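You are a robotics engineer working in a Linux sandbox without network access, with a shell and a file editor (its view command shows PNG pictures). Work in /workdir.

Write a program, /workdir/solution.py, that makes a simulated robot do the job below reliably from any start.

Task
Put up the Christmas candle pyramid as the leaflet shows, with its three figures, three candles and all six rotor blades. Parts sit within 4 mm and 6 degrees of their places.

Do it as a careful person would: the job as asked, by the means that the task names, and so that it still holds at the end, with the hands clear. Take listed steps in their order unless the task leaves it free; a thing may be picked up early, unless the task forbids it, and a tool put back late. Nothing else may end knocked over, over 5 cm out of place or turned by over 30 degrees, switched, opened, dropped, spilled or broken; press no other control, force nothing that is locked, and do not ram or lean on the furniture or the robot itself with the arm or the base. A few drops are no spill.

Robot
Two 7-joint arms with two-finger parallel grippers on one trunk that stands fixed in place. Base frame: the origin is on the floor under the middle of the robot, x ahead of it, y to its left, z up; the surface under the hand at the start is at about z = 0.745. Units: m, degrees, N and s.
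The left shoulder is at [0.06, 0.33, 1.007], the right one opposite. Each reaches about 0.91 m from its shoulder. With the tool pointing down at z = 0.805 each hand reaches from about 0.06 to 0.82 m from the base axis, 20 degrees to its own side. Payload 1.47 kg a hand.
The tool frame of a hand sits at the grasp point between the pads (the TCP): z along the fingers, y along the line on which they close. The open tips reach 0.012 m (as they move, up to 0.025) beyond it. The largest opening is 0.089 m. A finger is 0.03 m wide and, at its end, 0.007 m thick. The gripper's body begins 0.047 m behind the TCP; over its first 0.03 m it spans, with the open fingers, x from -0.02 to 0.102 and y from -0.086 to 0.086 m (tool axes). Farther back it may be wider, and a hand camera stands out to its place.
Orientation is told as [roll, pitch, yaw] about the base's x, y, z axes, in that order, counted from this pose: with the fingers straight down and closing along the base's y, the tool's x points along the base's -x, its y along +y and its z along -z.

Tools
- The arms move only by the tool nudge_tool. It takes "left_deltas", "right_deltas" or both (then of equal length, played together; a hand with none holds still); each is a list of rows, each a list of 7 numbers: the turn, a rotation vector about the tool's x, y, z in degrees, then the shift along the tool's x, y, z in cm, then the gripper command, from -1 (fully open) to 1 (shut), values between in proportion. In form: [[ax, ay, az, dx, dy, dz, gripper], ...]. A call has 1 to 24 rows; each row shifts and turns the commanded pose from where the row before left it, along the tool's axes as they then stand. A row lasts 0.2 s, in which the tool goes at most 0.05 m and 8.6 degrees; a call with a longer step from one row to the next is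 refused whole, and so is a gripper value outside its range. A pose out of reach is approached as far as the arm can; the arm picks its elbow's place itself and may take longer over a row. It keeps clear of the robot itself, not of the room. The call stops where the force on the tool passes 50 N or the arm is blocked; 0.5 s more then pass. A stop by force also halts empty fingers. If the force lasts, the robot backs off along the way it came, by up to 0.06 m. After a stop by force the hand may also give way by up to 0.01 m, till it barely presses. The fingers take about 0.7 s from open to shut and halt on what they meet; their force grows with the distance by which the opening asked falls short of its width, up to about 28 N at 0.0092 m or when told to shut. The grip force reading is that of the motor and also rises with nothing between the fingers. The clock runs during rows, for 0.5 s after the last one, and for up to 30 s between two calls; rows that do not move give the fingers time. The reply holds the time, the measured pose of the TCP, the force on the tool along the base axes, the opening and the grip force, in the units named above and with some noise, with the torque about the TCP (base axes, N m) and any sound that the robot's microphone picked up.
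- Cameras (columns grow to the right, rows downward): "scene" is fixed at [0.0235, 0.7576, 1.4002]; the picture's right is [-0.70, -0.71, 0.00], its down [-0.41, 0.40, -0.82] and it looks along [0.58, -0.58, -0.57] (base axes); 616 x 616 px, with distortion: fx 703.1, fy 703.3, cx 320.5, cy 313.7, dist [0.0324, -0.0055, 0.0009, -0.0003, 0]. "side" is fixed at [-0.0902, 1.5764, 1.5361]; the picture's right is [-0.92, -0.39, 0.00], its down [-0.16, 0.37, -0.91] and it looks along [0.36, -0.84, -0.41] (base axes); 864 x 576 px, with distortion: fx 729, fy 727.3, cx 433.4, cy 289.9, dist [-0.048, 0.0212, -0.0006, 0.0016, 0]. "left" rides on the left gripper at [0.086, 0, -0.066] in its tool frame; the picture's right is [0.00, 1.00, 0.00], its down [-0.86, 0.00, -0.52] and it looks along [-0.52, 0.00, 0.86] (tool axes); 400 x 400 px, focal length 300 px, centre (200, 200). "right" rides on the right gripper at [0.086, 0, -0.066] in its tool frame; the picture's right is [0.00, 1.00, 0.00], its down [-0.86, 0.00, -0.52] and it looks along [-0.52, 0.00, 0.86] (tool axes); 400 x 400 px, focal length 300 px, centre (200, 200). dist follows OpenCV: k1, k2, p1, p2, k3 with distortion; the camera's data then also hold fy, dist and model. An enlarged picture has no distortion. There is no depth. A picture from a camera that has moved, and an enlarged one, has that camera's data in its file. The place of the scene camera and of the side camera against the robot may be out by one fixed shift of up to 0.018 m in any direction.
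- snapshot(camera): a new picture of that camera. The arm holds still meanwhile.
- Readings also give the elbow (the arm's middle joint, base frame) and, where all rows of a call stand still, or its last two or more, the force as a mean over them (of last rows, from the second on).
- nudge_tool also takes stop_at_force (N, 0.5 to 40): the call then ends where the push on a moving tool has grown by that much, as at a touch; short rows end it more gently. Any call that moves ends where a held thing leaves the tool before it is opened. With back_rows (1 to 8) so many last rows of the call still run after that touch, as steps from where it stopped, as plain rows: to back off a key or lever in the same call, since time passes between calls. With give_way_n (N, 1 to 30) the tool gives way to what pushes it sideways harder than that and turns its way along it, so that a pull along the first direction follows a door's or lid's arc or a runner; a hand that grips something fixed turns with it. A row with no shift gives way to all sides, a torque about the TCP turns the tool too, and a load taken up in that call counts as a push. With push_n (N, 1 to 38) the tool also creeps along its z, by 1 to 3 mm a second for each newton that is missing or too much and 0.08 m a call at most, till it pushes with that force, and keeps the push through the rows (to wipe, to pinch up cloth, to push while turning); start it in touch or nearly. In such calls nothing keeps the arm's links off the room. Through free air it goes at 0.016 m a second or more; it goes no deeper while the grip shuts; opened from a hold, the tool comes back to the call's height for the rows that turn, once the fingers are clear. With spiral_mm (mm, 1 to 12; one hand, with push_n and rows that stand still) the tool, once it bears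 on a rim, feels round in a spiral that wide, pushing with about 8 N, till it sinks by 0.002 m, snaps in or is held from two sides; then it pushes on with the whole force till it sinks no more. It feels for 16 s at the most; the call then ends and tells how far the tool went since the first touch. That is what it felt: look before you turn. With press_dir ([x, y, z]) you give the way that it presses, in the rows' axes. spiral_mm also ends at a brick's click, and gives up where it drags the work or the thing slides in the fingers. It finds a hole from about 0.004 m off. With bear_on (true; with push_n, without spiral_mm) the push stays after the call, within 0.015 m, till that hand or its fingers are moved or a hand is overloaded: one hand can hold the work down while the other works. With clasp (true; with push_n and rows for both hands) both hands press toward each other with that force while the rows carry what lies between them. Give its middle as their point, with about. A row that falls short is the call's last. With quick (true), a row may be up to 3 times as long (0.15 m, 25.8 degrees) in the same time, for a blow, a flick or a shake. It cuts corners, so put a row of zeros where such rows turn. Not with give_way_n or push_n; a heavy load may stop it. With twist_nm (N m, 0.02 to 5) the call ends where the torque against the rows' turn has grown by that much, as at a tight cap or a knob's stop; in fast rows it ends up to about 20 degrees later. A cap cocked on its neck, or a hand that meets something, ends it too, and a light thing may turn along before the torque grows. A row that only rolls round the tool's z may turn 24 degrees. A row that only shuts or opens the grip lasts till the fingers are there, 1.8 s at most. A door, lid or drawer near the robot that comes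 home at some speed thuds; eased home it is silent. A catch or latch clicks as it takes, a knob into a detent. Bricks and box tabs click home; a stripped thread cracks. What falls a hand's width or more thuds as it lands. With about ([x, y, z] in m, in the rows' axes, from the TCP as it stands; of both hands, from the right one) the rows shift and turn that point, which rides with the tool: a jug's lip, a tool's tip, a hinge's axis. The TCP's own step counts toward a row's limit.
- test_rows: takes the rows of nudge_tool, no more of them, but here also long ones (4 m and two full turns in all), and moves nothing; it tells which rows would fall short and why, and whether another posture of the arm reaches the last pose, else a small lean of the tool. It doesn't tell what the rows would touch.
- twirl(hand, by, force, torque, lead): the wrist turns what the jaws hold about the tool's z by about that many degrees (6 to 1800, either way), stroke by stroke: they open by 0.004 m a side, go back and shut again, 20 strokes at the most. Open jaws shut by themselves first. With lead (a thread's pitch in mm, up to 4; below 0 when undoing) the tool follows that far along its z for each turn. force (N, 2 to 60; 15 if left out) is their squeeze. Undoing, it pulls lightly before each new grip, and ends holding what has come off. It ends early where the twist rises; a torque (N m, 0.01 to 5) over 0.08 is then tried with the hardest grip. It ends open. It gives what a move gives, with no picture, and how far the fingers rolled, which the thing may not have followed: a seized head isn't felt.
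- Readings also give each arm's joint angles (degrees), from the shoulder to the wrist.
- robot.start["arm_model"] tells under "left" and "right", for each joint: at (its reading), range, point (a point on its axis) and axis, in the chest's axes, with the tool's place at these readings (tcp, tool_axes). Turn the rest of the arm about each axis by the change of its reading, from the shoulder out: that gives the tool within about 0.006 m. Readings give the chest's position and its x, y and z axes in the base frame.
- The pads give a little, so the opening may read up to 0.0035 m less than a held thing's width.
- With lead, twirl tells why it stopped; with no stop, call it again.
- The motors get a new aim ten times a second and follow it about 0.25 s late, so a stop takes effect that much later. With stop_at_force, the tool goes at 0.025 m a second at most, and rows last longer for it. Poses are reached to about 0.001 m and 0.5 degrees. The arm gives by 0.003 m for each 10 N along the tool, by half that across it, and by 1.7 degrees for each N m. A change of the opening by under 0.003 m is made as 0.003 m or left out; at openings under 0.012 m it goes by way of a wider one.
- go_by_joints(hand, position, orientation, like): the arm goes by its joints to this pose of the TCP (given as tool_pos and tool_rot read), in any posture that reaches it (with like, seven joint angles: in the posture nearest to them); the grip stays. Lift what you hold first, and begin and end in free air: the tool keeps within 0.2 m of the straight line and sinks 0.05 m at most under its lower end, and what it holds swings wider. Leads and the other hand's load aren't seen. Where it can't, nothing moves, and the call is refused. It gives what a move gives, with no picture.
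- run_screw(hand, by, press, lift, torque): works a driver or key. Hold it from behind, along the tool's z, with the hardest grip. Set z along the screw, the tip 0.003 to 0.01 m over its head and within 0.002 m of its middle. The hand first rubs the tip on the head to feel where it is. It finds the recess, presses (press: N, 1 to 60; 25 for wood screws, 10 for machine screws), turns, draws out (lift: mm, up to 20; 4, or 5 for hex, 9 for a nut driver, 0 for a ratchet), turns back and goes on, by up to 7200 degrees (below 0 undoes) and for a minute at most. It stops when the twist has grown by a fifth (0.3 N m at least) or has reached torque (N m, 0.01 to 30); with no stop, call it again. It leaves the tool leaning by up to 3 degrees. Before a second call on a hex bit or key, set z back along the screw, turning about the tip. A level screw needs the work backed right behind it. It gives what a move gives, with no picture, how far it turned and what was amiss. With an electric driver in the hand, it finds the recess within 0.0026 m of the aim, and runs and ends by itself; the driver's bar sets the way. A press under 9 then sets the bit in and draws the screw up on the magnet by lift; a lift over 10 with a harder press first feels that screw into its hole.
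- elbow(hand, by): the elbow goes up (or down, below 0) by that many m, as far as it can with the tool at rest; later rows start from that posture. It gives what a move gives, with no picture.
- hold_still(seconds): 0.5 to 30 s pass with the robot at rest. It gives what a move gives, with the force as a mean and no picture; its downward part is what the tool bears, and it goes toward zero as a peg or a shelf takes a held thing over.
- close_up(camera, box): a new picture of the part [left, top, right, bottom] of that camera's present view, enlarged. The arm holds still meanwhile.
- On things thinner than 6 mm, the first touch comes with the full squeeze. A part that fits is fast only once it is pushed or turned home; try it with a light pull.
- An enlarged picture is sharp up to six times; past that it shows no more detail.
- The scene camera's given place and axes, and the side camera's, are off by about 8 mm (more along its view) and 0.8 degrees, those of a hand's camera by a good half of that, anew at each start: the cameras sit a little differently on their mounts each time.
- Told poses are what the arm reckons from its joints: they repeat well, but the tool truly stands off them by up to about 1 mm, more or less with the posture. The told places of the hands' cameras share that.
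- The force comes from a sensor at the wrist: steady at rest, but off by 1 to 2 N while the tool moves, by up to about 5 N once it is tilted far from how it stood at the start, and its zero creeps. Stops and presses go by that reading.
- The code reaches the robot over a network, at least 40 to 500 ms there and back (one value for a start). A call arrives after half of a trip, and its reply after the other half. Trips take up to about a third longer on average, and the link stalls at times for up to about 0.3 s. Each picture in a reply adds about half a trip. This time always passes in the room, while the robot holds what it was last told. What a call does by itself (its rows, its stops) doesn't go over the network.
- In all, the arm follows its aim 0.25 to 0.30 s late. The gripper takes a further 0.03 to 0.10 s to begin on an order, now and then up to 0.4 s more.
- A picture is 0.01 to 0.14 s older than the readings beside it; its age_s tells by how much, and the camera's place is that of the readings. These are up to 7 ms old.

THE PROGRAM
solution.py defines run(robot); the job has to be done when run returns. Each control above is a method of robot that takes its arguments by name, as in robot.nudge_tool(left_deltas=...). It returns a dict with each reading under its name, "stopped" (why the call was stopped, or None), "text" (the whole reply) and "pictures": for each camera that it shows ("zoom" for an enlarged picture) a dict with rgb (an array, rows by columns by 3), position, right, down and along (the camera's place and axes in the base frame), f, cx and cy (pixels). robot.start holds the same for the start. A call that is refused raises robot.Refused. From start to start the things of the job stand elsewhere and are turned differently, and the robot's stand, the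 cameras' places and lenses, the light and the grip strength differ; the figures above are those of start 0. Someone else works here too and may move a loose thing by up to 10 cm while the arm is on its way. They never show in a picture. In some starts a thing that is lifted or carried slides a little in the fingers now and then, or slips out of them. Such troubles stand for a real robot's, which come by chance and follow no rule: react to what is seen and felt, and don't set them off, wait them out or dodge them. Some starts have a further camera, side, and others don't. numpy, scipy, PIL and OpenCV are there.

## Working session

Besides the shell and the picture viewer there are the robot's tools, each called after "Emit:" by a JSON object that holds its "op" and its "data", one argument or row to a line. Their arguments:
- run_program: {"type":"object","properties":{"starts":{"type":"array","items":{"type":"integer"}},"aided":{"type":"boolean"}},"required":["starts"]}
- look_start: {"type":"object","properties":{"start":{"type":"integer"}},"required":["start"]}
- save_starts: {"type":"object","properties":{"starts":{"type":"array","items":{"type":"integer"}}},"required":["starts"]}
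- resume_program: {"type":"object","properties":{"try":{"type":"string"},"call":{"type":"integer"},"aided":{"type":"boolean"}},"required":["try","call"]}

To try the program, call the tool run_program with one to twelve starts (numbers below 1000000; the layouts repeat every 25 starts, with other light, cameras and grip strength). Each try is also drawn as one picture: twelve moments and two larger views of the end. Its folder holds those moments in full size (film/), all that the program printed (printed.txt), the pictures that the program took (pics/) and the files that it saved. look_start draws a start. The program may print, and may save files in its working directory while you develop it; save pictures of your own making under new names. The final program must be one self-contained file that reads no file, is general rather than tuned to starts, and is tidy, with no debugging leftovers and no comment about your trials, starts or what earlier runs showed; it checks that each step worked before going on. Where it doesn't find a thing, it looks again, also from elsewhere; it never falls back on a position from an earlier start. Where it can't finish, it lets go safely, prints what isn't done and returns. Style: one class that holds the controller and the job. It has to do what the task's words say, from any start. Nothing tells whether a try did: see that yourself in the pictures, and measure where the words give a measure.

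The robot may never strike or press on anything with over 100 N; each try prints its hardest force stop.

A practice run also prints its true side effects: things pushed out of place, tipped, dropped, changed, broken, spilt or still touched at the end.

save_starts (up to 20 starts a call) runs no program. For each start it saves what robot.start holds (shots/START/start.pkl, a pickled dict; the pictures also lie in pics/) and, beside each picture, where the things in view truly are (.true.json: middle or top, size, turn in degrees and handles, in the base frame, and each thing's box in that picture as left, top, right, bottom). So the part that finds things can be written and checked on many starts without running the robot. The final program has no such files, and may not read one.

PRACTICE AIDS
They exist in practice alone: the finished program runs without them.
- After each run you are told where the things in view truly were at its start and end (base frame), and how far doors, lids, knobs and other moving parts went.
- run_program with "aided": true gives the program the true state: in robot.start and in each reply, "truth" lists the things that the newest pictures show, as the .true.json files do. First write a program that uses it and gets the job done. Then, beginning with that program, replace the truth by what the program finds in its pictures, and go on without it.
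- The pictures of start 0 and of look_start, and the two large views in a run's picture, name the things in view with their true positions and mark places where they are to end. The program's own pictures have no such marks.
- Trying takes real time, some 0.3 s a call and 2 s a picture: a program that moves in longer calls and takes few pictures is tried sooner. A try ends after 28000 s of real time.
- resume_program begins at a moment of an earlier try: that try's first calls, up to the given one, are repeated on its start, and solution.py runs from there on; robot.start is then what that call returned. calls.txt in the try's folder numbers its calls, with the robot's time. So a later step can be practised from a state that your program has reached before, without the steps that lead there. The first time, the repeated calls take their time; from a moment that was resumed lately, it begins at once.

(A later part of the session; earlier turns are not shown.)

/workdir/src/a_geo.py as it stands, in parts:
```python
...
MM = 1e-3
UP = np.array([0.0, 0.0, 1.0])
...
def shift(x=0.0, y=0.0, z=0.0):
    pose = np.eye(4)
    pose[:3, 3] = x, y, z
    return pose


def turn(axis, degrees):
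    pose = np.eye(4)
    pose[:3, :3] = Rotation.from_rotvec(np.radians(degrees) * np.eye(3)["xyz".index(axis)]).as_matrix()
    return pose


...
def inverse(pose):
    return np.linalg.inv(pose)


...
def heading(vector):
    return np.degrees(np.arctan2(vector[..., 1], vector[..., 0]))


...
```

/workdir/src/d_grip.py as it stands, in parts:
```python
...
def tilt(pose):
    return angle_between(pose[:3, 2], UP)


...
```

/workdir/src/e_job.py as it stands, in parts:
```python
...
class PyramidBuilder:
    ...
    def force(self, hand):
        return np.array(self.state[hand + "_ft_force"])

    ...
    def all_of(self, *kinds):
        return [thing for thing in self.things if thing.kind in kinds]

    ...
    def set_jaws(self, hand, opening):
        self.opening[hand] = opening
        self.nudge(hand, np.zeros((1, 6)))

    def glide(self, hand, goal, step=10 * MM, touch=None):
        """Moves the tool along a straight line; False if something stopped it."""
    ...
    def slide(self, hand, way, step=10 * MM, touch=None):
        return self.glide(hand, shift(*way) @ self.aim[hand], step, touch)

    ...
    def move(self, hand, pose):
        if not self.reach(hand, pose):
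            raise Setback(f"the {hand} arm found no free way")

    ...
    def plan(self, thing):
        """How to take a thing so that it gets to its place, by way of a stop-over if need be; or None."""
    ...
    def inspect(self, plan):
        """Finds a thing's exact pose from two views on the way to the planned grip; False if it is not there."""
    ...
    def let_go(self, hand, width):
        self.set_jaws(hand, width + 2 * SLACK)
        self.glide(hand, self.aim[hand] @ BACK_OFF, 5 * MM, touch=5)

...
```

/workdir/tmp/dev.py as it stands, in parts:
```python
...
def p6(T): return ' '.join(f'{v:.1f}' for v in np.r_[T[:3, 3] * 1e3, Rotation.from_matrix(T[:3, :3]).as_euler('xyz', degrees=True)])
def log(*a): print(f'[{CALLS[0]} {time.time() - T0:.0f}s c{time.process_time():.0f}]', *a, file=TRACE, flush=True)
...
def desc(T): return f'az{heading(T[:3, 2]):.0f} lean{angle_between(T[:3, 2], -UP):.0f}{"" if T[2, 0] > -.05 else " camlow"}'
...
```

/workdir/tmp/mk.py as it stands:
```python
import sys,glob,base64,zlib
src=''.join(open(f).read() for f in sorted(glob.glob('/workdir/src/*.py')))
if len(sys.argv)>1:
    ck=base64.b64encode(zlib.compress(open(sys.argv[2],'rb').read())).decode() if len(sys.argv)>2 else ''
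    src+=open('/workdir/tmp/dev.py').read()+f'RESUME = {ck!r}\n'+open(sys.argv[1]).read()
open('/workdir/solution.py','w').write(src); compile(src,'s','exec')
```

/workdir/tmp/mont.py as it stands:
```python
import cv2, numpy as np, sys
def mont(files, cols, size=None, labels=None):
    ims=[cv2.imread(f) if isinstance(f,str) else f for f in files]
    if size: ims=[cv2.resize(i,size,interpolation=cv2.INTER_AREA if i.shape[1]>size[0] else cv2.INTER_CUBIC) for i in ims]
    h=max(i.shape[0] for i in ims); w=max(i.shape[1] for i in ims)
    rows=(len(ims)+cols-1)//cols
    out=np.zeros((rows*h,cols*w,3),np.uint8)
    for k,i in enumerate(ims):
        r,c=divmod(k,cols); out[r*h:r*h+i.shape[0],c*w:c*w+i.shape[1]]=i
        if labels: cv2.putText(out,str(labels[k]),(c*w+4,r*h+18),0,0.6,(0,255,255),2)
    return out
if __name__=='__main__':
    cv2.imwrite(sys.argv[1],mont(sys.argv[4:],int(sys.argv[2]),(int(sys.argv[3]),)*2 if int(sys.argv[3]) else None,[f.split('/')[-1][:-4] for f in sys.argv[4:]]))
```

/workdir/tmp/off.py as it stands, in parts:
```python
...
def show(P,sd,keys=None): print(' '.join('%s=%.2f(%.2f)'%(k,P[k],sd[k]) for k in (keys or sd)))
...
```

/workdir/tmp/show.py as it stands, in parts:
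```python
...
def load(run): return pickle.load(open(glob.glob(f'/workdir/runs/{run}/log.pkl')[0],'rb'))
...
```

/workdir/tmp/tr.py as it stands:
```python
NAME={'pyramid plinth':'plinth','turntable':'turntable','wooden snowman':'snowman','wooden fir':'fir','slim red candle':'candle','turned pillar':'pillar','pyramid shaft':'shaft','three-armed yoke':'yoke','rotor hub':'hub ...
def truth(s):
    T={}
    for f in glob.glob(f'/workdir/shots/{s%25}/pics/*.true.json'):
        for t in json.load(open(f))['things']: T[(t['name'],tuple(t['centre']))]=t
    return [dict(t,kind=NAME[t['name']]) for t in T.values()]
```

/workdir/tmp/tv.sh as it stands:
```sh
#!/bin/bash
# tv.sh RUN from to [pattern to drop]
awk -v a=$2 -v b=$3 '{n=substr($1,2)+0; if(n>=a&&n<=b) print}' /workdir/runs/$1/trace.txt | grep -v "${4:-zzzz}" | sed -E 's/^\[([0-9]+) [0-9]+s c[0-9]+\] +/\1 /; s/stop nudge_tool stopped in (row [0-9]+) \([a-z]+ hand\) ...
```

```bash
cd /workdir && grep -h calibrate runs/02[23]_start*/trace.txt; cat tmp/o.py | head -30; cat > tmp/t2.py <<'EOF'
exec(open('tmp/show.py').read().split("if __name__")[0])
L=load('024_start64')
for c,t in sorted(L['truth'].items()):
    print(c,[(x.get('name')[:11],x.get('middle'),x.get('turn',x.get('turn_deg'))) for x in t if 'blade' in x.get('name') and x['middle'][1]<-.2 or 'tray' in x.get('name')])
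print(t[0])
EOF
OMP_NUM_THREADS=1 python3 tmp/t2.py
```

```text
[17 21s c5] calibrate right 0.83 -1.4 -1.5 -2.7 -0.1 0.1 0.1
[29 39s c7] calibrate left 0.85 0.4 2.8 -4.6 0.1 0.3 -0.3
[17 30s c5] calibrate right 0.84 1.2 -0.1 -3.8 0.3 0.1 0.3
[29 52s c7] calibrate left 0.8 2.1 -0.0 -2.9 -0.4 -0.2 -0.2
[17 25s c5] calibrate right 0.79 -8.1 2.4 4.2 0.0 -0.5 -0.1
[29 43s c7] calibrate left 0.8 5.6 -2.3 -5.5 0.2 -0.2 -0.0
[16 23s c5] calibrate right 0.76 -0.7 -1.1 9.3 0.4 0.1 0.0
[28 40s c7] calibrate left 0.79 -3.2 0.3 0.4 0.2 -0.2 0.0
[17 26s c5] calibrate right 0.83 4.1 -3.8 -0.9 0.2 0.1 -0.3
[29 45s c7] calibrate left 0.83 4.5 -1.0 -6.1 -0.1 -0.4 -0.6
[17 26s c5] calibrate right 0.77 0.0 -0.4 5.4 -0.3 0.7 -0.4
[29 47s c7] calibrate left 0.79 -2.4 -0.5 0.1 0.1 0.0 -0.0
[17 19s c3] calibrate right 0.84 1.4 -0.5 -3.5 0.3 0.1 0.3
[29 33s c4] calibrate left 0.79 1.7 0.3 -2.9 -0.3 -0.2 -0.2
[17 15s c3] calibrate right 0.78 -8.1 2.5 3.9 0.1 -0.5 -0.0
[29 25s c4] calibrate left 0.8 5.4 -2.1 -5.3 0.1 -0.3 0.0
[17 15s c3] calibrate right 0.8 -2.4 -1.2 1.8 -0.1 0.3 -0.0
[29 26s c4] calibrate left 0.81 5.1 0.7 -4.9 -0.0 -0.4 -0.0
[16 16s c3] calibrate right 0.76 -0.9 -1.0 9.8 0.4 0.1 0.0
[28 27s c4] calibrate left 0.79 -3.1 0.2 0.5 0.2 -0.3 0.1
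import sys,pickle,json,glob,time,os
sys.path.insert(0,'/workdir/tmp')
from mont import mont
for f in sorted(glob.glob('/workdir/src/*.py')): exec(compile(open(f).read(),f,'exec'))
def toview(d):
    if 'make_view' in globals(): return make_view(d['rgb'],d['pose'],d['f'],d['centre'],d['tool'],d['gap'])
    return Record(rgb=d['rgb'],tone=cv2.GaussianBlur(np.log(d['rgb'].astype(np.float32)+25),(0,0),0.7),pose=d['pose'],f=d['f'],centre=d['centre'],tool=d['tool'],gap=d['gap'],hand=[(FINGER,d['tool']@p) for p in finger_poses(d['gap'])])
def draw(view,items,scale=1,others=(),im=None,col=(255,255,0)):
    if im is None: im=cv2.resize(view.rgb[...,::-1],None,fx=scale,fy=scale,interpolation=cv2.INTER_CUBIC)
    for sh,pose in items:
        p,w=visible_edges(view,sh,pose,others,1500)
        for u in (project(view,p)+.5)*scale-.5: cv2.circle(im,tuple(np.round(u*8).astype(int).tolist()),4,col,-1,cv2.LINE_AA,3)
    return im
def survey(s):
    D=pickle.load(open(f'runs/014_start{s}/log.pkl','rb')); return D,[toview(d) for d in D['log'] if d['f']<310]
STARTS=[25, 26, 27, 30, 31, 33, 36, 38, 40, 43, 46, 48]
def p6(T): return np.r_[T[:3,3]*1e3,Rotation.from_matrix(T[:3,:3]).as_euler('xyz',degrees=True)].round(2)
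np.set_printoptions(suppress=True,linewidth=200)Traceback (most recent call last):
  File "/workdir/tmp/t2.py", line 4, in <module>
    print(c,[(x.get('name')[:11],x.get('middle'),x.get('turn',x.get('turn_deg'))) for x in t if 'blade' in x.get('name') and x['middle'][1]<-.2 or 'tray' in x.get('name')])
                                                                                                                             ~^^^^^^^^^^
KeyError: 'middle'
```

```bash
cd /workdir && cat > tmp/t2.py <<'EOF'
exec(open('tmp/show.py').read().split("if __name__")[0])
L=load('024_start64')
t=list(L['truth'].values())[0]; print(t[:2])
for c,t in sorted(L['truth'].items()):
    print(c,[{k:v for k,v in x.items() if k not in('box','boxes','size','name')} for x in t if 'blade' in x.get('name') and x.get('middle',x.get('top'))[1]<-.2])
EOF
OMP_NUM_THREADS=1 python3 tmp/t2.py | cut -c1-400; cat tmp/ih.py
```

```text
[{'name': 'pyramid plinth', 'centre': [0.556, 0.062, 0.76], 'size': [0.19, 0.19, 0.031], 'yaw': -6.0, 'tilt': 0, 'foot_top_z': [0.745, 0.776]}, {'name': 'turntable', 'centre': [0.556, 0.062, 0.78], 'size': [0.096, 0.096, 0.034], 'yaw': -95.0, 'tilt': 0, 'foot_top_z': [0.763, 0.797]}]
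exec(open('tmp/show.py').read().split("if __name__")[0]); exec(open('tmp/tr.py').read())
# true centre of the held thing in the tool frame against the estimate
MID={'turntable':17,'fir':30,'snowman':29,'candle':27.4,'pillar':63.5,'shaft':61.7,'hub':23.5}
for run in sys.argv[1:]:
    L=load(run); last=None; line=''
    for n,d in enumerate(L['pics']):
        if not d['load'] or d['call'] not in L['truth']: continue
        kind,ih=d['load']; est=apply(d['tool']@ih, np.array([0,0,MID[kind]*MM]) if kind in MID else SHAPES[kind].middle)
        ts=[t for t in L['truth'][d['call']] if NAME.get(t['name'])==kind and norm(np.array(t['centre'])-est)<0.03]
        if last is None or n>last+1: print(line); line=f'{run[-2:]} p{n} {kind[:5]}:'
        last=n
        if ts: line+=f" {((np.array(ts[0]['centre'])-est)@d['tool'][:3,:3]*1e3).round(1)} t{ts[0]['tilt']}/{tilt(d['tool']@ih):.0f}"
        else: line+=' -'
    print(line)Traceback (most recent call last):
  File "/workdir/tmp/t2.py", line 5, in <module>
    print(c,[{k:v for k,v in x.items() if k not in('box','boxes','size','name')} for x in t if 'blade' in x.get('name') and x.get('middle',x.get('top'))[1]<-.2])
                                                                                                                            ~~~~~~~~~~~~~~~~~~~~~~~~~~~~^^^
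TypeError: 'NoneType' object is not subscriptable
```

```bash
cd /workdir && cat > tmp/t2.py <<'EOF'
exec(open('tmp/show.py').read().split("if __name__")[0])
L=load('024_start64')
for c,t in sorted(L['truth'].items()):
    print(c,[(x['centre'],x['yaw'],x['tilt']) for x in t if 'blade' in x.get('name') and x['centre'][1]<-.2])
EOF
OMP_NUM_THREADS=1 python3 tmp/t2.py | cut -c1-200; W=150 tmp/tv.sh 024_start64 0 2000 | grep 'fit#'; OMP_NUM_THREADS=1 python3 tmp/ih.py 023_start64 023_start52 | cut -c1-200
```

```text
630 [([0.7, -0.285, 0.767], -90.0, 3)]
632 [([0.7, -0.285, 0.767], -90.0, 3)]
642 [([0.702, -0.284, 0.777], -89.0, 4)]
648 [([0.702, -0.284, 0.767], -89.0, 3)]
650 [([0.702, -0.284, 0.767], -89.0, 3)]
660 [([0.703, -0.284, 0.776], -89.0, 5)]
666 [([0.702, -0.285, 0.767], -90.0, 6)]
668 [([0.702, -0.285, 0.767], -90.0, 6)]
678 [([0.705, -0.284, 0.775], -90.0, 6)]
684 [([0.705, -0.284, 0.767], -89.0, 6)]
686 [([0.705, -0.284, 0.767], -89.0, 6)]
696 [([0.707, -0.284, 0.775], -89.0, 6)]
702 [([0.707, -0.284, 0.767], -89.0, 6)]
704 [([0.707, -0.284, 0.767], -89.0, 6)]
714 [([0.711, -0.284, 0.775], -89.0, 6)]
720 [([0.71, -0.284, 0.768], -89.0, 6)]
722 [([0.71, -0.284, 0.768], -89.0, 6)]
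732 [([0.711, -0.284, 0.776], -89.0, 6)]
738 [([0.711, -0.284, 0.768], -89.0, 7)]
740 [([0.711, -0.284, 0.768], -89.0, 7)]
750 [([0.717, -0.284, 0.776], -85.0, 3)]
756 [([0.714, -0.285, 0.768], -89.0, 6)]
758 [([0.714, -0.285, 0.768], -89.0, 6)]
768 [([0.713, -0.285, 0.778], -92.0, 5)]
774 [([0.716, -0.285, 0.768], -89.0, 5)]
776 [([0.716, -0.285, 0.768], -89.0, 5)]
786 [([0.72, -0.285, 0.776], -89.0, 8)]
792 [([0.719, -0.285, 0.769], -89.0, 8)]
794 [([0.719, -0.285, 0.769], -89.0, 8)]
804 [([0.72, -0.285, 0.777], -88.0, 7)]
630 fit#0 blade p [0] sup 0.93 by [3.3 0.3 0.8] [-0.7 0.4 0.5] -> 700.8 -238.7 766.2 -2.1 1.8 -89.2
632 fit#1 blade p [0, 1] sup 0.85 by [-0. 0.2 -0.1] [ 0.4 -1. -0.1] -> 700.9 -238.5 766.4 -1.1 2.1 -89.3
648 fit#2 blade p [2] sup 0.92 by [ 2.3 -0.1 0.5] [-0.7 1.2 0.9] -> 702.5 -238.6 766.3 -2.3 1.4 -88.4
650 fit#3 blade p [2, 3] sup 0.83 by [-0.1 0.1 -0.6] [ 0.9 0. -0.2] -> 702.5 -238.5 766.4 -2.3 2.3 -88.6
666 fit#4 blade p [4] sup 0.91 by [0.8 0. 0.9] [-0.4 1.6 -1. ] -> 704.0 -238.5 767.0 -4.0 1.9 -89.6
668 fit#5 blade p [4, 5] sup 0.85 by [-0.2 0. -0.1] [1.2 1. 0.2] -> 703.6 -238.5 767.8 -5.0 3.1 -89.5
684 fit#6 blade p [6] sup 0.94 by [2.6 0.2 0.8] [-0.6 0.8 0.4] -> 705.8 -238.3 768.2 -5.8 2.6 -89.1
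686 fit#7 blade p [6, 7] sup 0.82 by [-0.1 0.2 -0.7] [-1.1 -0.5 0.1] -> 705.7 -238.2 766.6 -5.3 1.4 -89.0
702 fit#8 blade p [8] sup 0.94 by [ 1.8 -0. 0. ] [0.8 0.8 0.2] -> 707.4 -238.2 767.2 -6.1 2.2 -88.8
704 fit#9 blade p [8, 9] sup 0.84 by [-0.1 0. -0.9] [ 0.9 -0.3 -0.1] -> 707.3 -238.1 767.0 -5.8 3.1 -88.9
720 fit#10 blade p [10] sup 0.93 by [3.8 0.1 0.8] [-0.9 0.4 0.2] -> 710.9 -238.1 767.1 -6.2 2.2 -88.8
722 fit#11 blade p [10, 11] sup 0.84 by [-0. 0.2 0.6] [ 0.4 -0.4 0.2] -> 710.8 -237.8 768.0 -5.8 2.6 -88.6
738 fit#12 blade p [12] sup 0.92 by [ 1.3 -0.7 0.5] [0.1 0.6 0.1] -> 712.0 -238.5 768.6 -6.5 2.8 -88.5
740 fit#13 blade p [12, 13] sup 0.80 by [-0.6 0.1 -0.8] [ 0.8 -0.8 -0.2] -> 711.6 -238.5 768.4 -5.6 3.5 -88.7
756 fit#14 blade p [14] sup 0.93 by [3.2 0.2 0.4] [-0.7 0.4 0.1] -> 714.7 -238.3 768.3 -6.1 2.8 -88.6
758 fit#15 blade p [14, 15] sup 0.81 by [-0.1 0.2 0.3] [ 0.7 -0.7 0. ] -> 714.6 -238.1 769.1 -5.4 3.5 -88.5
774 fit#16 blade p [16] sup 0.93 by [ 2.2 -1.2 0.5] [-0.1 0.2 0.1] -> 716.7 -239.4 769.6 -5.6 3.4 -88.4
776 fit#17 blade p [16, 17] sup 0.82 by [-0.1 0.1 -0.7] [ 0.9 -1.7 -0.5] -> 717.1 -239.3 769.6 -3.9 4.3 -88.9
792 fit#18 blade p [18] sup 0.92 by [3. 0. 0.7] [-1.1 1.2 -0.2] -> 720.2 -239.2 769.4 -5.1 3.2 -89.1
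794 fit#19 blade p [18, 19] sup 0.78 by [-0.2 0.1 -0.9] [0.6 2. 0.7] -> 719.4 -239.2 769.0 -7.1 3.9 -88.6

64 p25 turnt: [-2.1 -0.6 -0.5] t25/25 [-2.1 -0.6 -0.5] t25/25 [-1.4 -0.9  0.2] t0/0 [-0.6 -1.6 -0.1] t0/0
64 p32 fir: [0.4 0.  0.4] t23/25 [0.4 0.  0.4] t23/25
64 p35 fir: [-1.6  0.7 -0.3] t2/0 [-1.7  0.4 -0.2] t2/0
64 p40 snowm: [ 0.9  0.2 -0.4] t25/25 [ 0.9  0.2 -0.4] t25/25 [ 0.2 -0.2 -0.2] t0/0 [ 0.9 -0.1 -0. ] t0/0
64 p47 fir: [ 1.7  0.3 -0.6] t25/25 [ 0.7  0.1 -0.7] t25/25
64 p50 fir: [ 1.8 -2.  -0.5] t1/0 [ 1.9 -2.   0.3] t1/0
64 p55 candl: [ 1.1 -0.1 -0.3] t25/25 [ 1.1 -0.1 -0.3] t25/25 [ 1.  -0.5 -0.9] t0/0 [ 0.3 -0.2 -0.5] t0/0 [ 0.6 -0.2 -1.6] t26/25 [ 0.6 -0.2 -1.6] t26/25
64 p62 candl: [-0.2 -0.9  0.9] t0/0 [-0.5 -1.   0.6] t0/0
64 p67 candl: [-1.6 -0.1 -0.4] t25/25 [-1.6 -0.1 -0.4] t25/25 [-1.6 -0.1 -0.1] t1/0 [-1.   0.2 -1.2] t1/0
64 p74 candl: [ 0.3  0.4 -0.3] t25/25 [ 0.3  0.4 -0.3] t25/25 [ 0.4 -0.  -0.2] t2/0 [ 0.4 -1.1 -0.2] t2/0
64 p81 pilla: [ 0.2  0.3 -1.7] t25/25 [ 0.1 -0.7 -1.8] t25/25 [ 0.6  0.7 -1.5] t0/0 [-0.   1.  -1.2] t0/0
64 p88 pilla: [ 0.3 -0.  -1. ] t25/25 [ 0.3 -0.  -1. ] t25/25 [ 0.   0.4 -1.6] t0/0 [-0.1  0.5 -1.2] t0/0 [ 0.4 -0.1 -1. ] t24/25 [ 0.4 -0.1 -1. ] t24/25
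64 p95 pilla: [-1.4 -0.2 -0.8] t0/0 [-1.2  0.1  0. ] t0/0
64 p100 pilla: [-0.4  0.  -1.5] t25/25 [-0.4  0.  -1.5] t25/25 [-0.4 -0.  -1.1] t0/0 [-0.3  0.3 -1.3] t0/0
64 p107 shaft: [0.5 0.6 0.2] t25/25 [ 0.2 -0.3 -0. ] t25/25 [ 0.5 -0.2 -0.2] t0/0 [-0.2 -0.2  0. ] t0/0
64 p114 yoke: [-2.2  0.2  0.2] t25/25 [-1.  -0.3 -0.3] t25/25 [-2.4  0.3 -0.7] t0/0 [-2.4 -0.1 -0.3] t0/0
64 p121 hub: [ 1.5 -0.6  0.3] t0/0 [ 1.7 -0.6 -0.7] t0/0 [ 0.6 -0.4  0.9] t0/0 [ 1.4 -0.4  0.5] t0/0
64 p128 blade: - -
64 p131 blade: - -
64 p145 blade: [ 0.1 -0.4  0.8] t8/6 [ 0.1 -0.4  1.8] t8/6 [ 1.8 -1.2  1.2] t4/6 [ 1.3 -0.9  0.2] t5/6
64 p168 blade: - - - -
64 p175 blade: - - - -
64 p182 blade: - -
64 p187 blade: - -
64 p194 blade: - -
64 p197 blade: - -

52 p25 turnt: [ 0.3  0.3 -0.9] t0/0 [ 0.3  0.3 -0.9] t0/0 [ 0.6 -1.2 -1.2] t1/0 [-0.6 -0.5 -0.1] t1/0
52 p32 fir: [ 0.5 -0.2 -0.9] t24/25 [ 0.5 -0.2 -0.9] t24/25 [-0.2 -0.2 -2.1] t1/0 [ 1.  -1.4 -1.5] t1/0
52 p39 fir: [-0.   0.5  1.6] t23/25 [-0.   0.5  1.6] t23/25
52 p42 fir: [-3.  -0.4 -2. ] t1/0 [-2.7 -0.5 -2.2] t1/0
52 p47 snowm: [-1.4  0.1  2.1] t0/0 [-1.4  0.1  2.1] t0/0 [-2.1  0.5  0.8] t1/0 [-1.1  0.4  0.8] t0/0
52 p54 candl: [ 0.  -0.1 -0.5] t25/25 [ 0.  -0.1 -0.5] t25/25 [-0.7 -0.8 -0.1] t1/0 [-1.2 -1.1  0.1] t1/0
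52 p61 candl: [-0.2 -0.1 -0.8] t25/25 [-0.2 -0.1 -0.8] t25/25 [-0.8 -0.2 -0.5] t0/0 [-1.   0.1 -0.3] t0/0
52 p68 candl: [-0.4 -0.  -0.4] t0/0 [-0.4 -0.  -0.4] t0/0 [-1.4 -0.3 -0.3] t0/0 [-1.  -0.6 -0. ] t0/0
52 p75 pilla: [ 0.2 -0.5 -0.9] t25/25 [ 0.8 -0.5 -1.7] t25/25 [-0.2 -0.5 -1. ] t0/0 [-0.9  0.6 -0.9] t0/0
52 p82 pilla: [ 0.3  0.8 -1.4] t25/25 [ 0.3  0.8 -1.4] t25/25 [ 0.1  0.1 -1.5] t1/0 [-0.3  0.3 -2.2] t0/0
52 p89 pilla: [-0.3  0.5 -1.1] t25/25 [ 0.4  0.5 -1.8] t25/25 [ 0.6 -0.3 -1.1] t1/0 [ 0.5  0.3 -2. ] t1/0
52 p96 shaft: [ 0.5 -0.2 -0.3] t25/25 [ 0.5 -0.2 -0.3] t25/25 [-0.1  0.1 -0.6] t0/0 [ 0.1  0.4 -0.9] t1/0
52 p103 yoke: [ 0.4 -0.2 -0.5] t25/25 [ 0.4 -0.2 -0.5] t25/25 [-0.9 -1.2  0.7] t2/0 [-0.6 -0.5  0.8] t2/0
52 p110 hub: [-2.2 -0.5 -0.8] t0/0 [-2.2 -0.5 -0.8] t0/0 [-1.3  0.7 -0.7] t1/0 [-1.8  0.5 -1. ] t1/0
52 p117 blade: [-0.4  0.1  0.6] t1/0 [-0.4  0.1  0.6] t1/0 [-1.   0.5 -0.4] t1/0 [-0.2  1.4  0.1] t1/0
52 p124 blade: [-0.5  0.1  0. ] t4/5 [-0.5  0.1  0. ] t4/5 [0.2 0.9 0.8] t5/5 [0.4 0.5 0.2] t5/5
52 p131 blade: - - - -
52 p138 blade: - - - -
52 p147 blade: - - - -
52 p156 blade: - -
52 p159 blade: - -
```

```bash
cd /workdir && cat > tmp/m5.py <<'EOF'
def main(b):
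    rng = np.random.default_rng(1); tally = {0: [], 1: []}
    blades = [t for t in b.all_of('blade') if not t.parent and tilt(t.pose) < 9]
    for i in range(36):
        thing = blades[i // 6 % len(blades)]; mode = i % 2
        if i % 6 == 0: thing.failures = i // 12; plan = b.plan(thing)
        if not plan: continue
        h = plan.hand
        if not b.inspect(plan): log('lost'); continue
        side, roll, yaw = rng.normal(0, 1, 3) * [1, 1.2, 1.2] - [1.2, 0, 0]
        goal = thing.pose @ shift(0, side * MM, 0) @ turn('z', yaw) @ turn('x', roll) @ plan.grip
        b.move(h, goal @ shift(0, 0, -0.035))
        if b.glide(h, goal @ shift(0, 0, -0.01), 5 * MM, touch=5): b.glide(h, goal, 2 * MM, touch=4)
        f0 = b.force(h)[2]; b.set_jaws(h, 0); start = b.aim[h]
        if mode:
            pivot = thing.pose @ shift(0, 0, -5 * MM)
            b.glide(h, shift(*pivot[:3, 3]) @ turn('z', heading(pivot[:3, 0])) @ inverse(pivot) @ b.aim[h], touch=15)
        b.slide(h, 5 * MM * UP, 3 * MM, touch=15); f1 = b.force(h)[2]
        log('TRIAL', h, desc(goal), mode, np.round([side, roll, yaw], 1), p6(thing.pose), 'dF', round(f1 - f0, 1)); tally[mode].append(round(f1 - f0, 1))
        b.slide(h, -8 * MM * UP, 1 * MM, touch=3)
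        b.let_go(h, plan.width)
    print(tally)
EOF
python3 tmp/mk.py tmp/m5.py runs/023_start64/ck625.pkl
```

```text
(no output)
```

Emit:
{"op": "resume_program", "data": {
  "try": "023_start64",
  "call": 625,
  "aided": true
}}

```text
start 64: the program ran to its end; ended at 1567 s after 494 calls; force stops 0; side effects: none; picture: runs/025_start64/film.png
truly, at the start (base frame, m): pyramid plinth middle [0.556, 0.062, 0.76], turned -6.0 degrees; turntable middle [0.621, 0.254, 0.768], turned -89.0 degrees; wooden snowman middle [0.496, -0.163, 0.781], turned -90.0 degrees; wooden fir middle [0.43, -0.228, 0.756], turned 90.0 degrees; wooden fir middle [0.496, -0.328, 0.782], turned -90.0 degrees; slim red candle middle [0.456, -0.108, 0.772], turned -126.0 degrees; turned pillar middle [0.711, 0.417, 0.815], turned -89.0 degrees; slim red candle middle [0.673, -0.183, 0.778], turned 75.0 degrees; turned pillar middle [0.712, 0.358, 0.815], turned -89.0 degrees; slim red candle middle [0.602, -0.363, 0.772], turned 143.0 degrees; turned pillar middle [0.713, 0.298, 0.815], turned -89.0 degrees; pyramid shaft middle [0.714, 0.238, 0.812], turned -89.0 degrees; three-armed yoke middle [0.566, 0.373, 0.755], turned -89.0 degrees; rotor hub middle [0.525, 0.245, 0.774], turned -89.0 degrees; rotor blade middle [0.742, -0.161, 0.76], turned 113.0 degrees; rotor blade middle [0.698, -0.285, 0.767], turned -90.0 degrees
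truly, at the end (base frame, m): pyramid plinth middle [0.556, 0.062, 0.76], turned -6.0 degrees; turntable middle [0.556, 0.062, 0.78], turned -95.0 degrees; wooden snowman middle [0.569, 0.033, 0.795], turned -109.0 degrees; wooden fir middle [0.574, 0.088, 0.796], turned 74.0 degrees; wooden fir middle [0.524, 0.064, 0.796], turned 157.0 degrees; slim red candle middle [0.627, 0.093, 0.79], turned -129.0 degrees; turned pillar middle [0.61, 0.023, 0.814], turned -96.0 degrees; slim red candle middle [0.494, 0.107, 0.79], turned -18.0 degrees; turned pillar middle [0.563, 0.127, 0.813], turned -96.0 degrees; slim red candle middle [0.549, -0.015, 0.79], turned 146.0 degrees; turned pillar middle [0.496, 0.034, 0.814], turned -66.0 degrees; pyramid shaft middle [0.556, 0.06, 0.839], turned -94.0 degrees; three-armed yoke middle [0.57, 0.051, 0.87], turned -126.0 degrees; rotor hub middle [0.556, 0.057, 0.913], turned -94.0 degrees; rotor blade middle [0.745, -0.157, 0.756], turned 96.0 degrees; rotor blade middle [0.707, -0.282, 0.767], turned -89.0 degrees
{0: [np.float64(0.0), np.float64(-0.4), np.float64(-0.2), np.float64(0.0), np.float64(-0.1), np.float64(-0.3), np.float64(-0.5), np.float64(-0.3), np.float64(-0.2), np.float64(-1.8), np.float64(0.0), np.float64(-0.3), np.float64(0.1), np.float64(-0.2), np.float64(-0.4), np.float64(0.5), np.float64(-0.1), np.float64(0.0)], 1: [np.float64(-0.1), np.float64(-0.2), np.float64(-0.6), np.float64(-0.2), np.float64(-0.3), np.float64(-0.4), np.float64(-0.2), np.float64(-1.3), np.float64(-0.1), np.float64(-0.6), np.float64(-0.4), np.float64(0.1), np.float64(0.3), np.float64(0.0), np.float64(-0.1), np.float64(0.0), np.float64(-0.5), np.float64(-0.6)]}
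```

```bash
cd /workdir; cat runs/025_start64/printed.txt; W=190 tmp/tv.sh 025_start64 0 2000 | grep 'TRIAL\|lost\|SETB\|Error'
```

```text
{0: [np.float64(0.0), np.float64(-0.4), np.float64(-0.2), np.float64(0.0), np.float64(-0.1), np.float64(-0.3), np.float64(-0.5), np.float64(-0.3), np.float64(-0.2), np.float64(-1.8), np.float64(0.0), np.float64(-0.3), np.float64(0.1), np.float64(-0.2), np.float64(-0.4), np.float64(0.5), np.float64(-0.1), np.float64(0.0)], 1: [np.float64(-0.1), np.float64(-0.2), np.float64(-0.6), np.float64(-0.2), np.float64(-0.3), np.float64(-0.4), np.float64(-0.2), np.float64(-1.3), np.float64(-0.1), np.float64(-0.6), np.float64(-0.4), np.float64(0.1), np.float64(0.3), np.float64(0.0), np.float64(-0.1), np.float64(0.0), np.float64(-0.5), np.float64(-0.6)]}
637 TRIAL right az90 lean7 0 [-0.9 1. 0.4] 701.0 -238.6 766.5 -0.8 2.2 -89.3 dF 0.0
651 TRIAL right az100 lean8 1 [-2.5 1.1 0.5] 701.2 -238.4 766.8 -2.3 2.6 -89.1 dF -0.1
664 TRIAL right az90 lean7 0 [-1.7 0.7 0.4] 700.9 -238.6 766.2 -0.6 2.1 -89.4 dF -0.4
678 TRIAL right az94 lean8 1 [-0.9 0. 0.7] 701.0 -238.7 766.8 -0.5 2.7 -89.5 dF -0.2
691 TRIAL right az94 lean8 0 [-1.9 -0.2 -0.6] 701.5 -238.6 766.6 -0.2 2.5 -89.0 dF -0.2
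705 TRIAL right az99 lean8 1 [-0.6 0. -0.4] 701.6 -238.4 766.7 -1.2 2.5 -89.2 dF -0.6
718 TRIAL right az97 lean7 0 [-2. -0.3 0. ] 635.9 -238.7 766.2 -0.4 2.1 -89.4 dF 0.0
732 TRIAL right az87 lean8 1 [-1.5 1.6 1.2] 636.3 -238.4 767.4 -0.9 2.6 -89.1 dF -0.2
745 TRIAL right az114 lean7 0 [-3.9 -2.3 -0.2] 636.6 -238.0 766.4 -0.5 1.6 -88.1 dF -0.1
759 TRIAL right az81 lean8 1 [-1.6 0.3 0.3] 636.3 -238.1 767.3 1.0 3.0 -89.9 dF -0.3
772 TRIAL right az102 lean8 0 [ 0.9 -1.3 -0.5] 636.3 -238.2 766.9 -0.3 2.8 -89.3 dF -0.3
786 TRIAL right az114 lean8 1 [0.8 0.8 0.8] 638.6 -238.8 766.3 -3.9 2.6 -89.1 dF -0.4
802 TRIAL right az97 lean19 camlow 0 [-1.7 -2. 0.2] 572.4 -115.8 766.8 -0.2 3.7 -89.2 dF -0.5
816 TRIAL right az94 lean18 camlow 1 [-1.1 -1.5 -0.8] 571.6 -116.1 766.9 0.1 3.4 -89.2 dF -0.2
829 TRIAL right az93 lean18 camlow 0 [-1.3 -1.1 -0.1] 571.0 -116.0 767.2 0.3 3.5 -89.1 dF -0.3
843 TRIAL right az87 lean18 camlow 1 [-1.1 0. -0.6] 570.6 -116.1 767.0 0.9 3.2 -89.6 dF -1.3
856 TRIAL right az88 lean19 camlow 0 [-0.6 1.1 0.4] 570.0 -116.2 767.0 0.0 3.5 -89.1 dF -0.2
870 TRIAL right az88 lean19 camlow 1 [-2. 0.9 -0.6] 570.1 -116.5 767.0 0.0 3.8 -88.6 dF -0.1
886 TRIAL right az104 lean8 0 [-0.3 -1.3 1.1] 636.2 -116.4 766.6 -0.3 2.7 -88.6 dF -1.8
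900 TRIAL right az123 lean8 1 [-1.2 -1.5 -0.4] 636.2 -115.9 767.0 -2.8 2.3 -87.2 dF -0.6
913 TRIAL right az88 lean8 0 [-1.1 0.3 -1.2] 636.5 -115.6 767.0 0.1 2.8 -88.0 dF 0.0
927 TRIAL right az83 lean8 1 [-2.3 0.2 -0.6] 636.4 -115.7 766.7 0.9 2.7 -88.5 dF -0.4
940 TRIAL right az80 lean8 0 [-1. 0.9 -2. ] 635.7 -115.6 767.1 0.5 2.9 -88.6 dF -0.3
954 TRIAL right az85 lean7 1 [-0.9 1.5 -0.4] 635.0 -115.3 767.2 -0.8 2.1 -89.4 dF 0.1
967 TRIAL right az92 lean7 0 [-2. 0.9 0.3] 704.8 -236.2 765.5 -0.8 1.9 -88.1 dF 0.1
981 TRIAL right az92 lean8 1 [-0.3 -0.4 -1.8] 704.5 -236.4 766.0 0.2 2.5 -88.3 dF 0.3
994 TRIAL right az115 lean8 0 [-1.3 -0.5 0.9] 704.1 -235.8 766.6 -2.4 2.3 -87.9 dF -0.2
1008 TRIAL right az126 lean9 1 [-1. -2. -1.4] 704.5 -235.9 767.0 -3.0 2.2 -87.1 dF 0.0
1021 TRIAL right az96 lean8 0 [-0.3 0.8 -0.8] 705.1 -236.1 766.4 -1.5 2.8 -88.2 dF -0.4
1035 TRIAL right az118 lean9 1 [-1.2 0.5 0.6] 706.2 -236.1 765.9 -4.3 2.6 -88.4 dF -0.1
1048 TRIAL right az96 lean7 0 [-0.3 0.3 -0.1] 640.7 -237.3 766.4 -0.9 2.2 -87.8 dF 0.5
1062 TRIAL right az110 lean8 1 [-1.5 1.3 -2.7] 641.0 -237.4 767.0 -3.9 2.3 -87.7 dF 0.0
1075 TRIAL right az91 lean7 0 [-1.3 0. -1.7] 640.8 -237.1 766.5 -0.3 1.8 -89.8 dF -0.1
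1089 TRIAL right az98 lean8 1 [-0.9 -0.8 1. ] 640.3 -237.8 766.6 0.1 2.7 -88.1 dF -0.5
1102 TRIAL right az102 lean8 0 [-1.3 0.8 1.5] 640.9 -237.9 767.5 -2.1 2.7 -88.0 dF 0.0
1116 TRIAL right az121 lean7 1 [-0.8 -1.1 -1.8] 640.7 -237.9 765.6 -2.3 1.1 -86.1 dF -0.6
```

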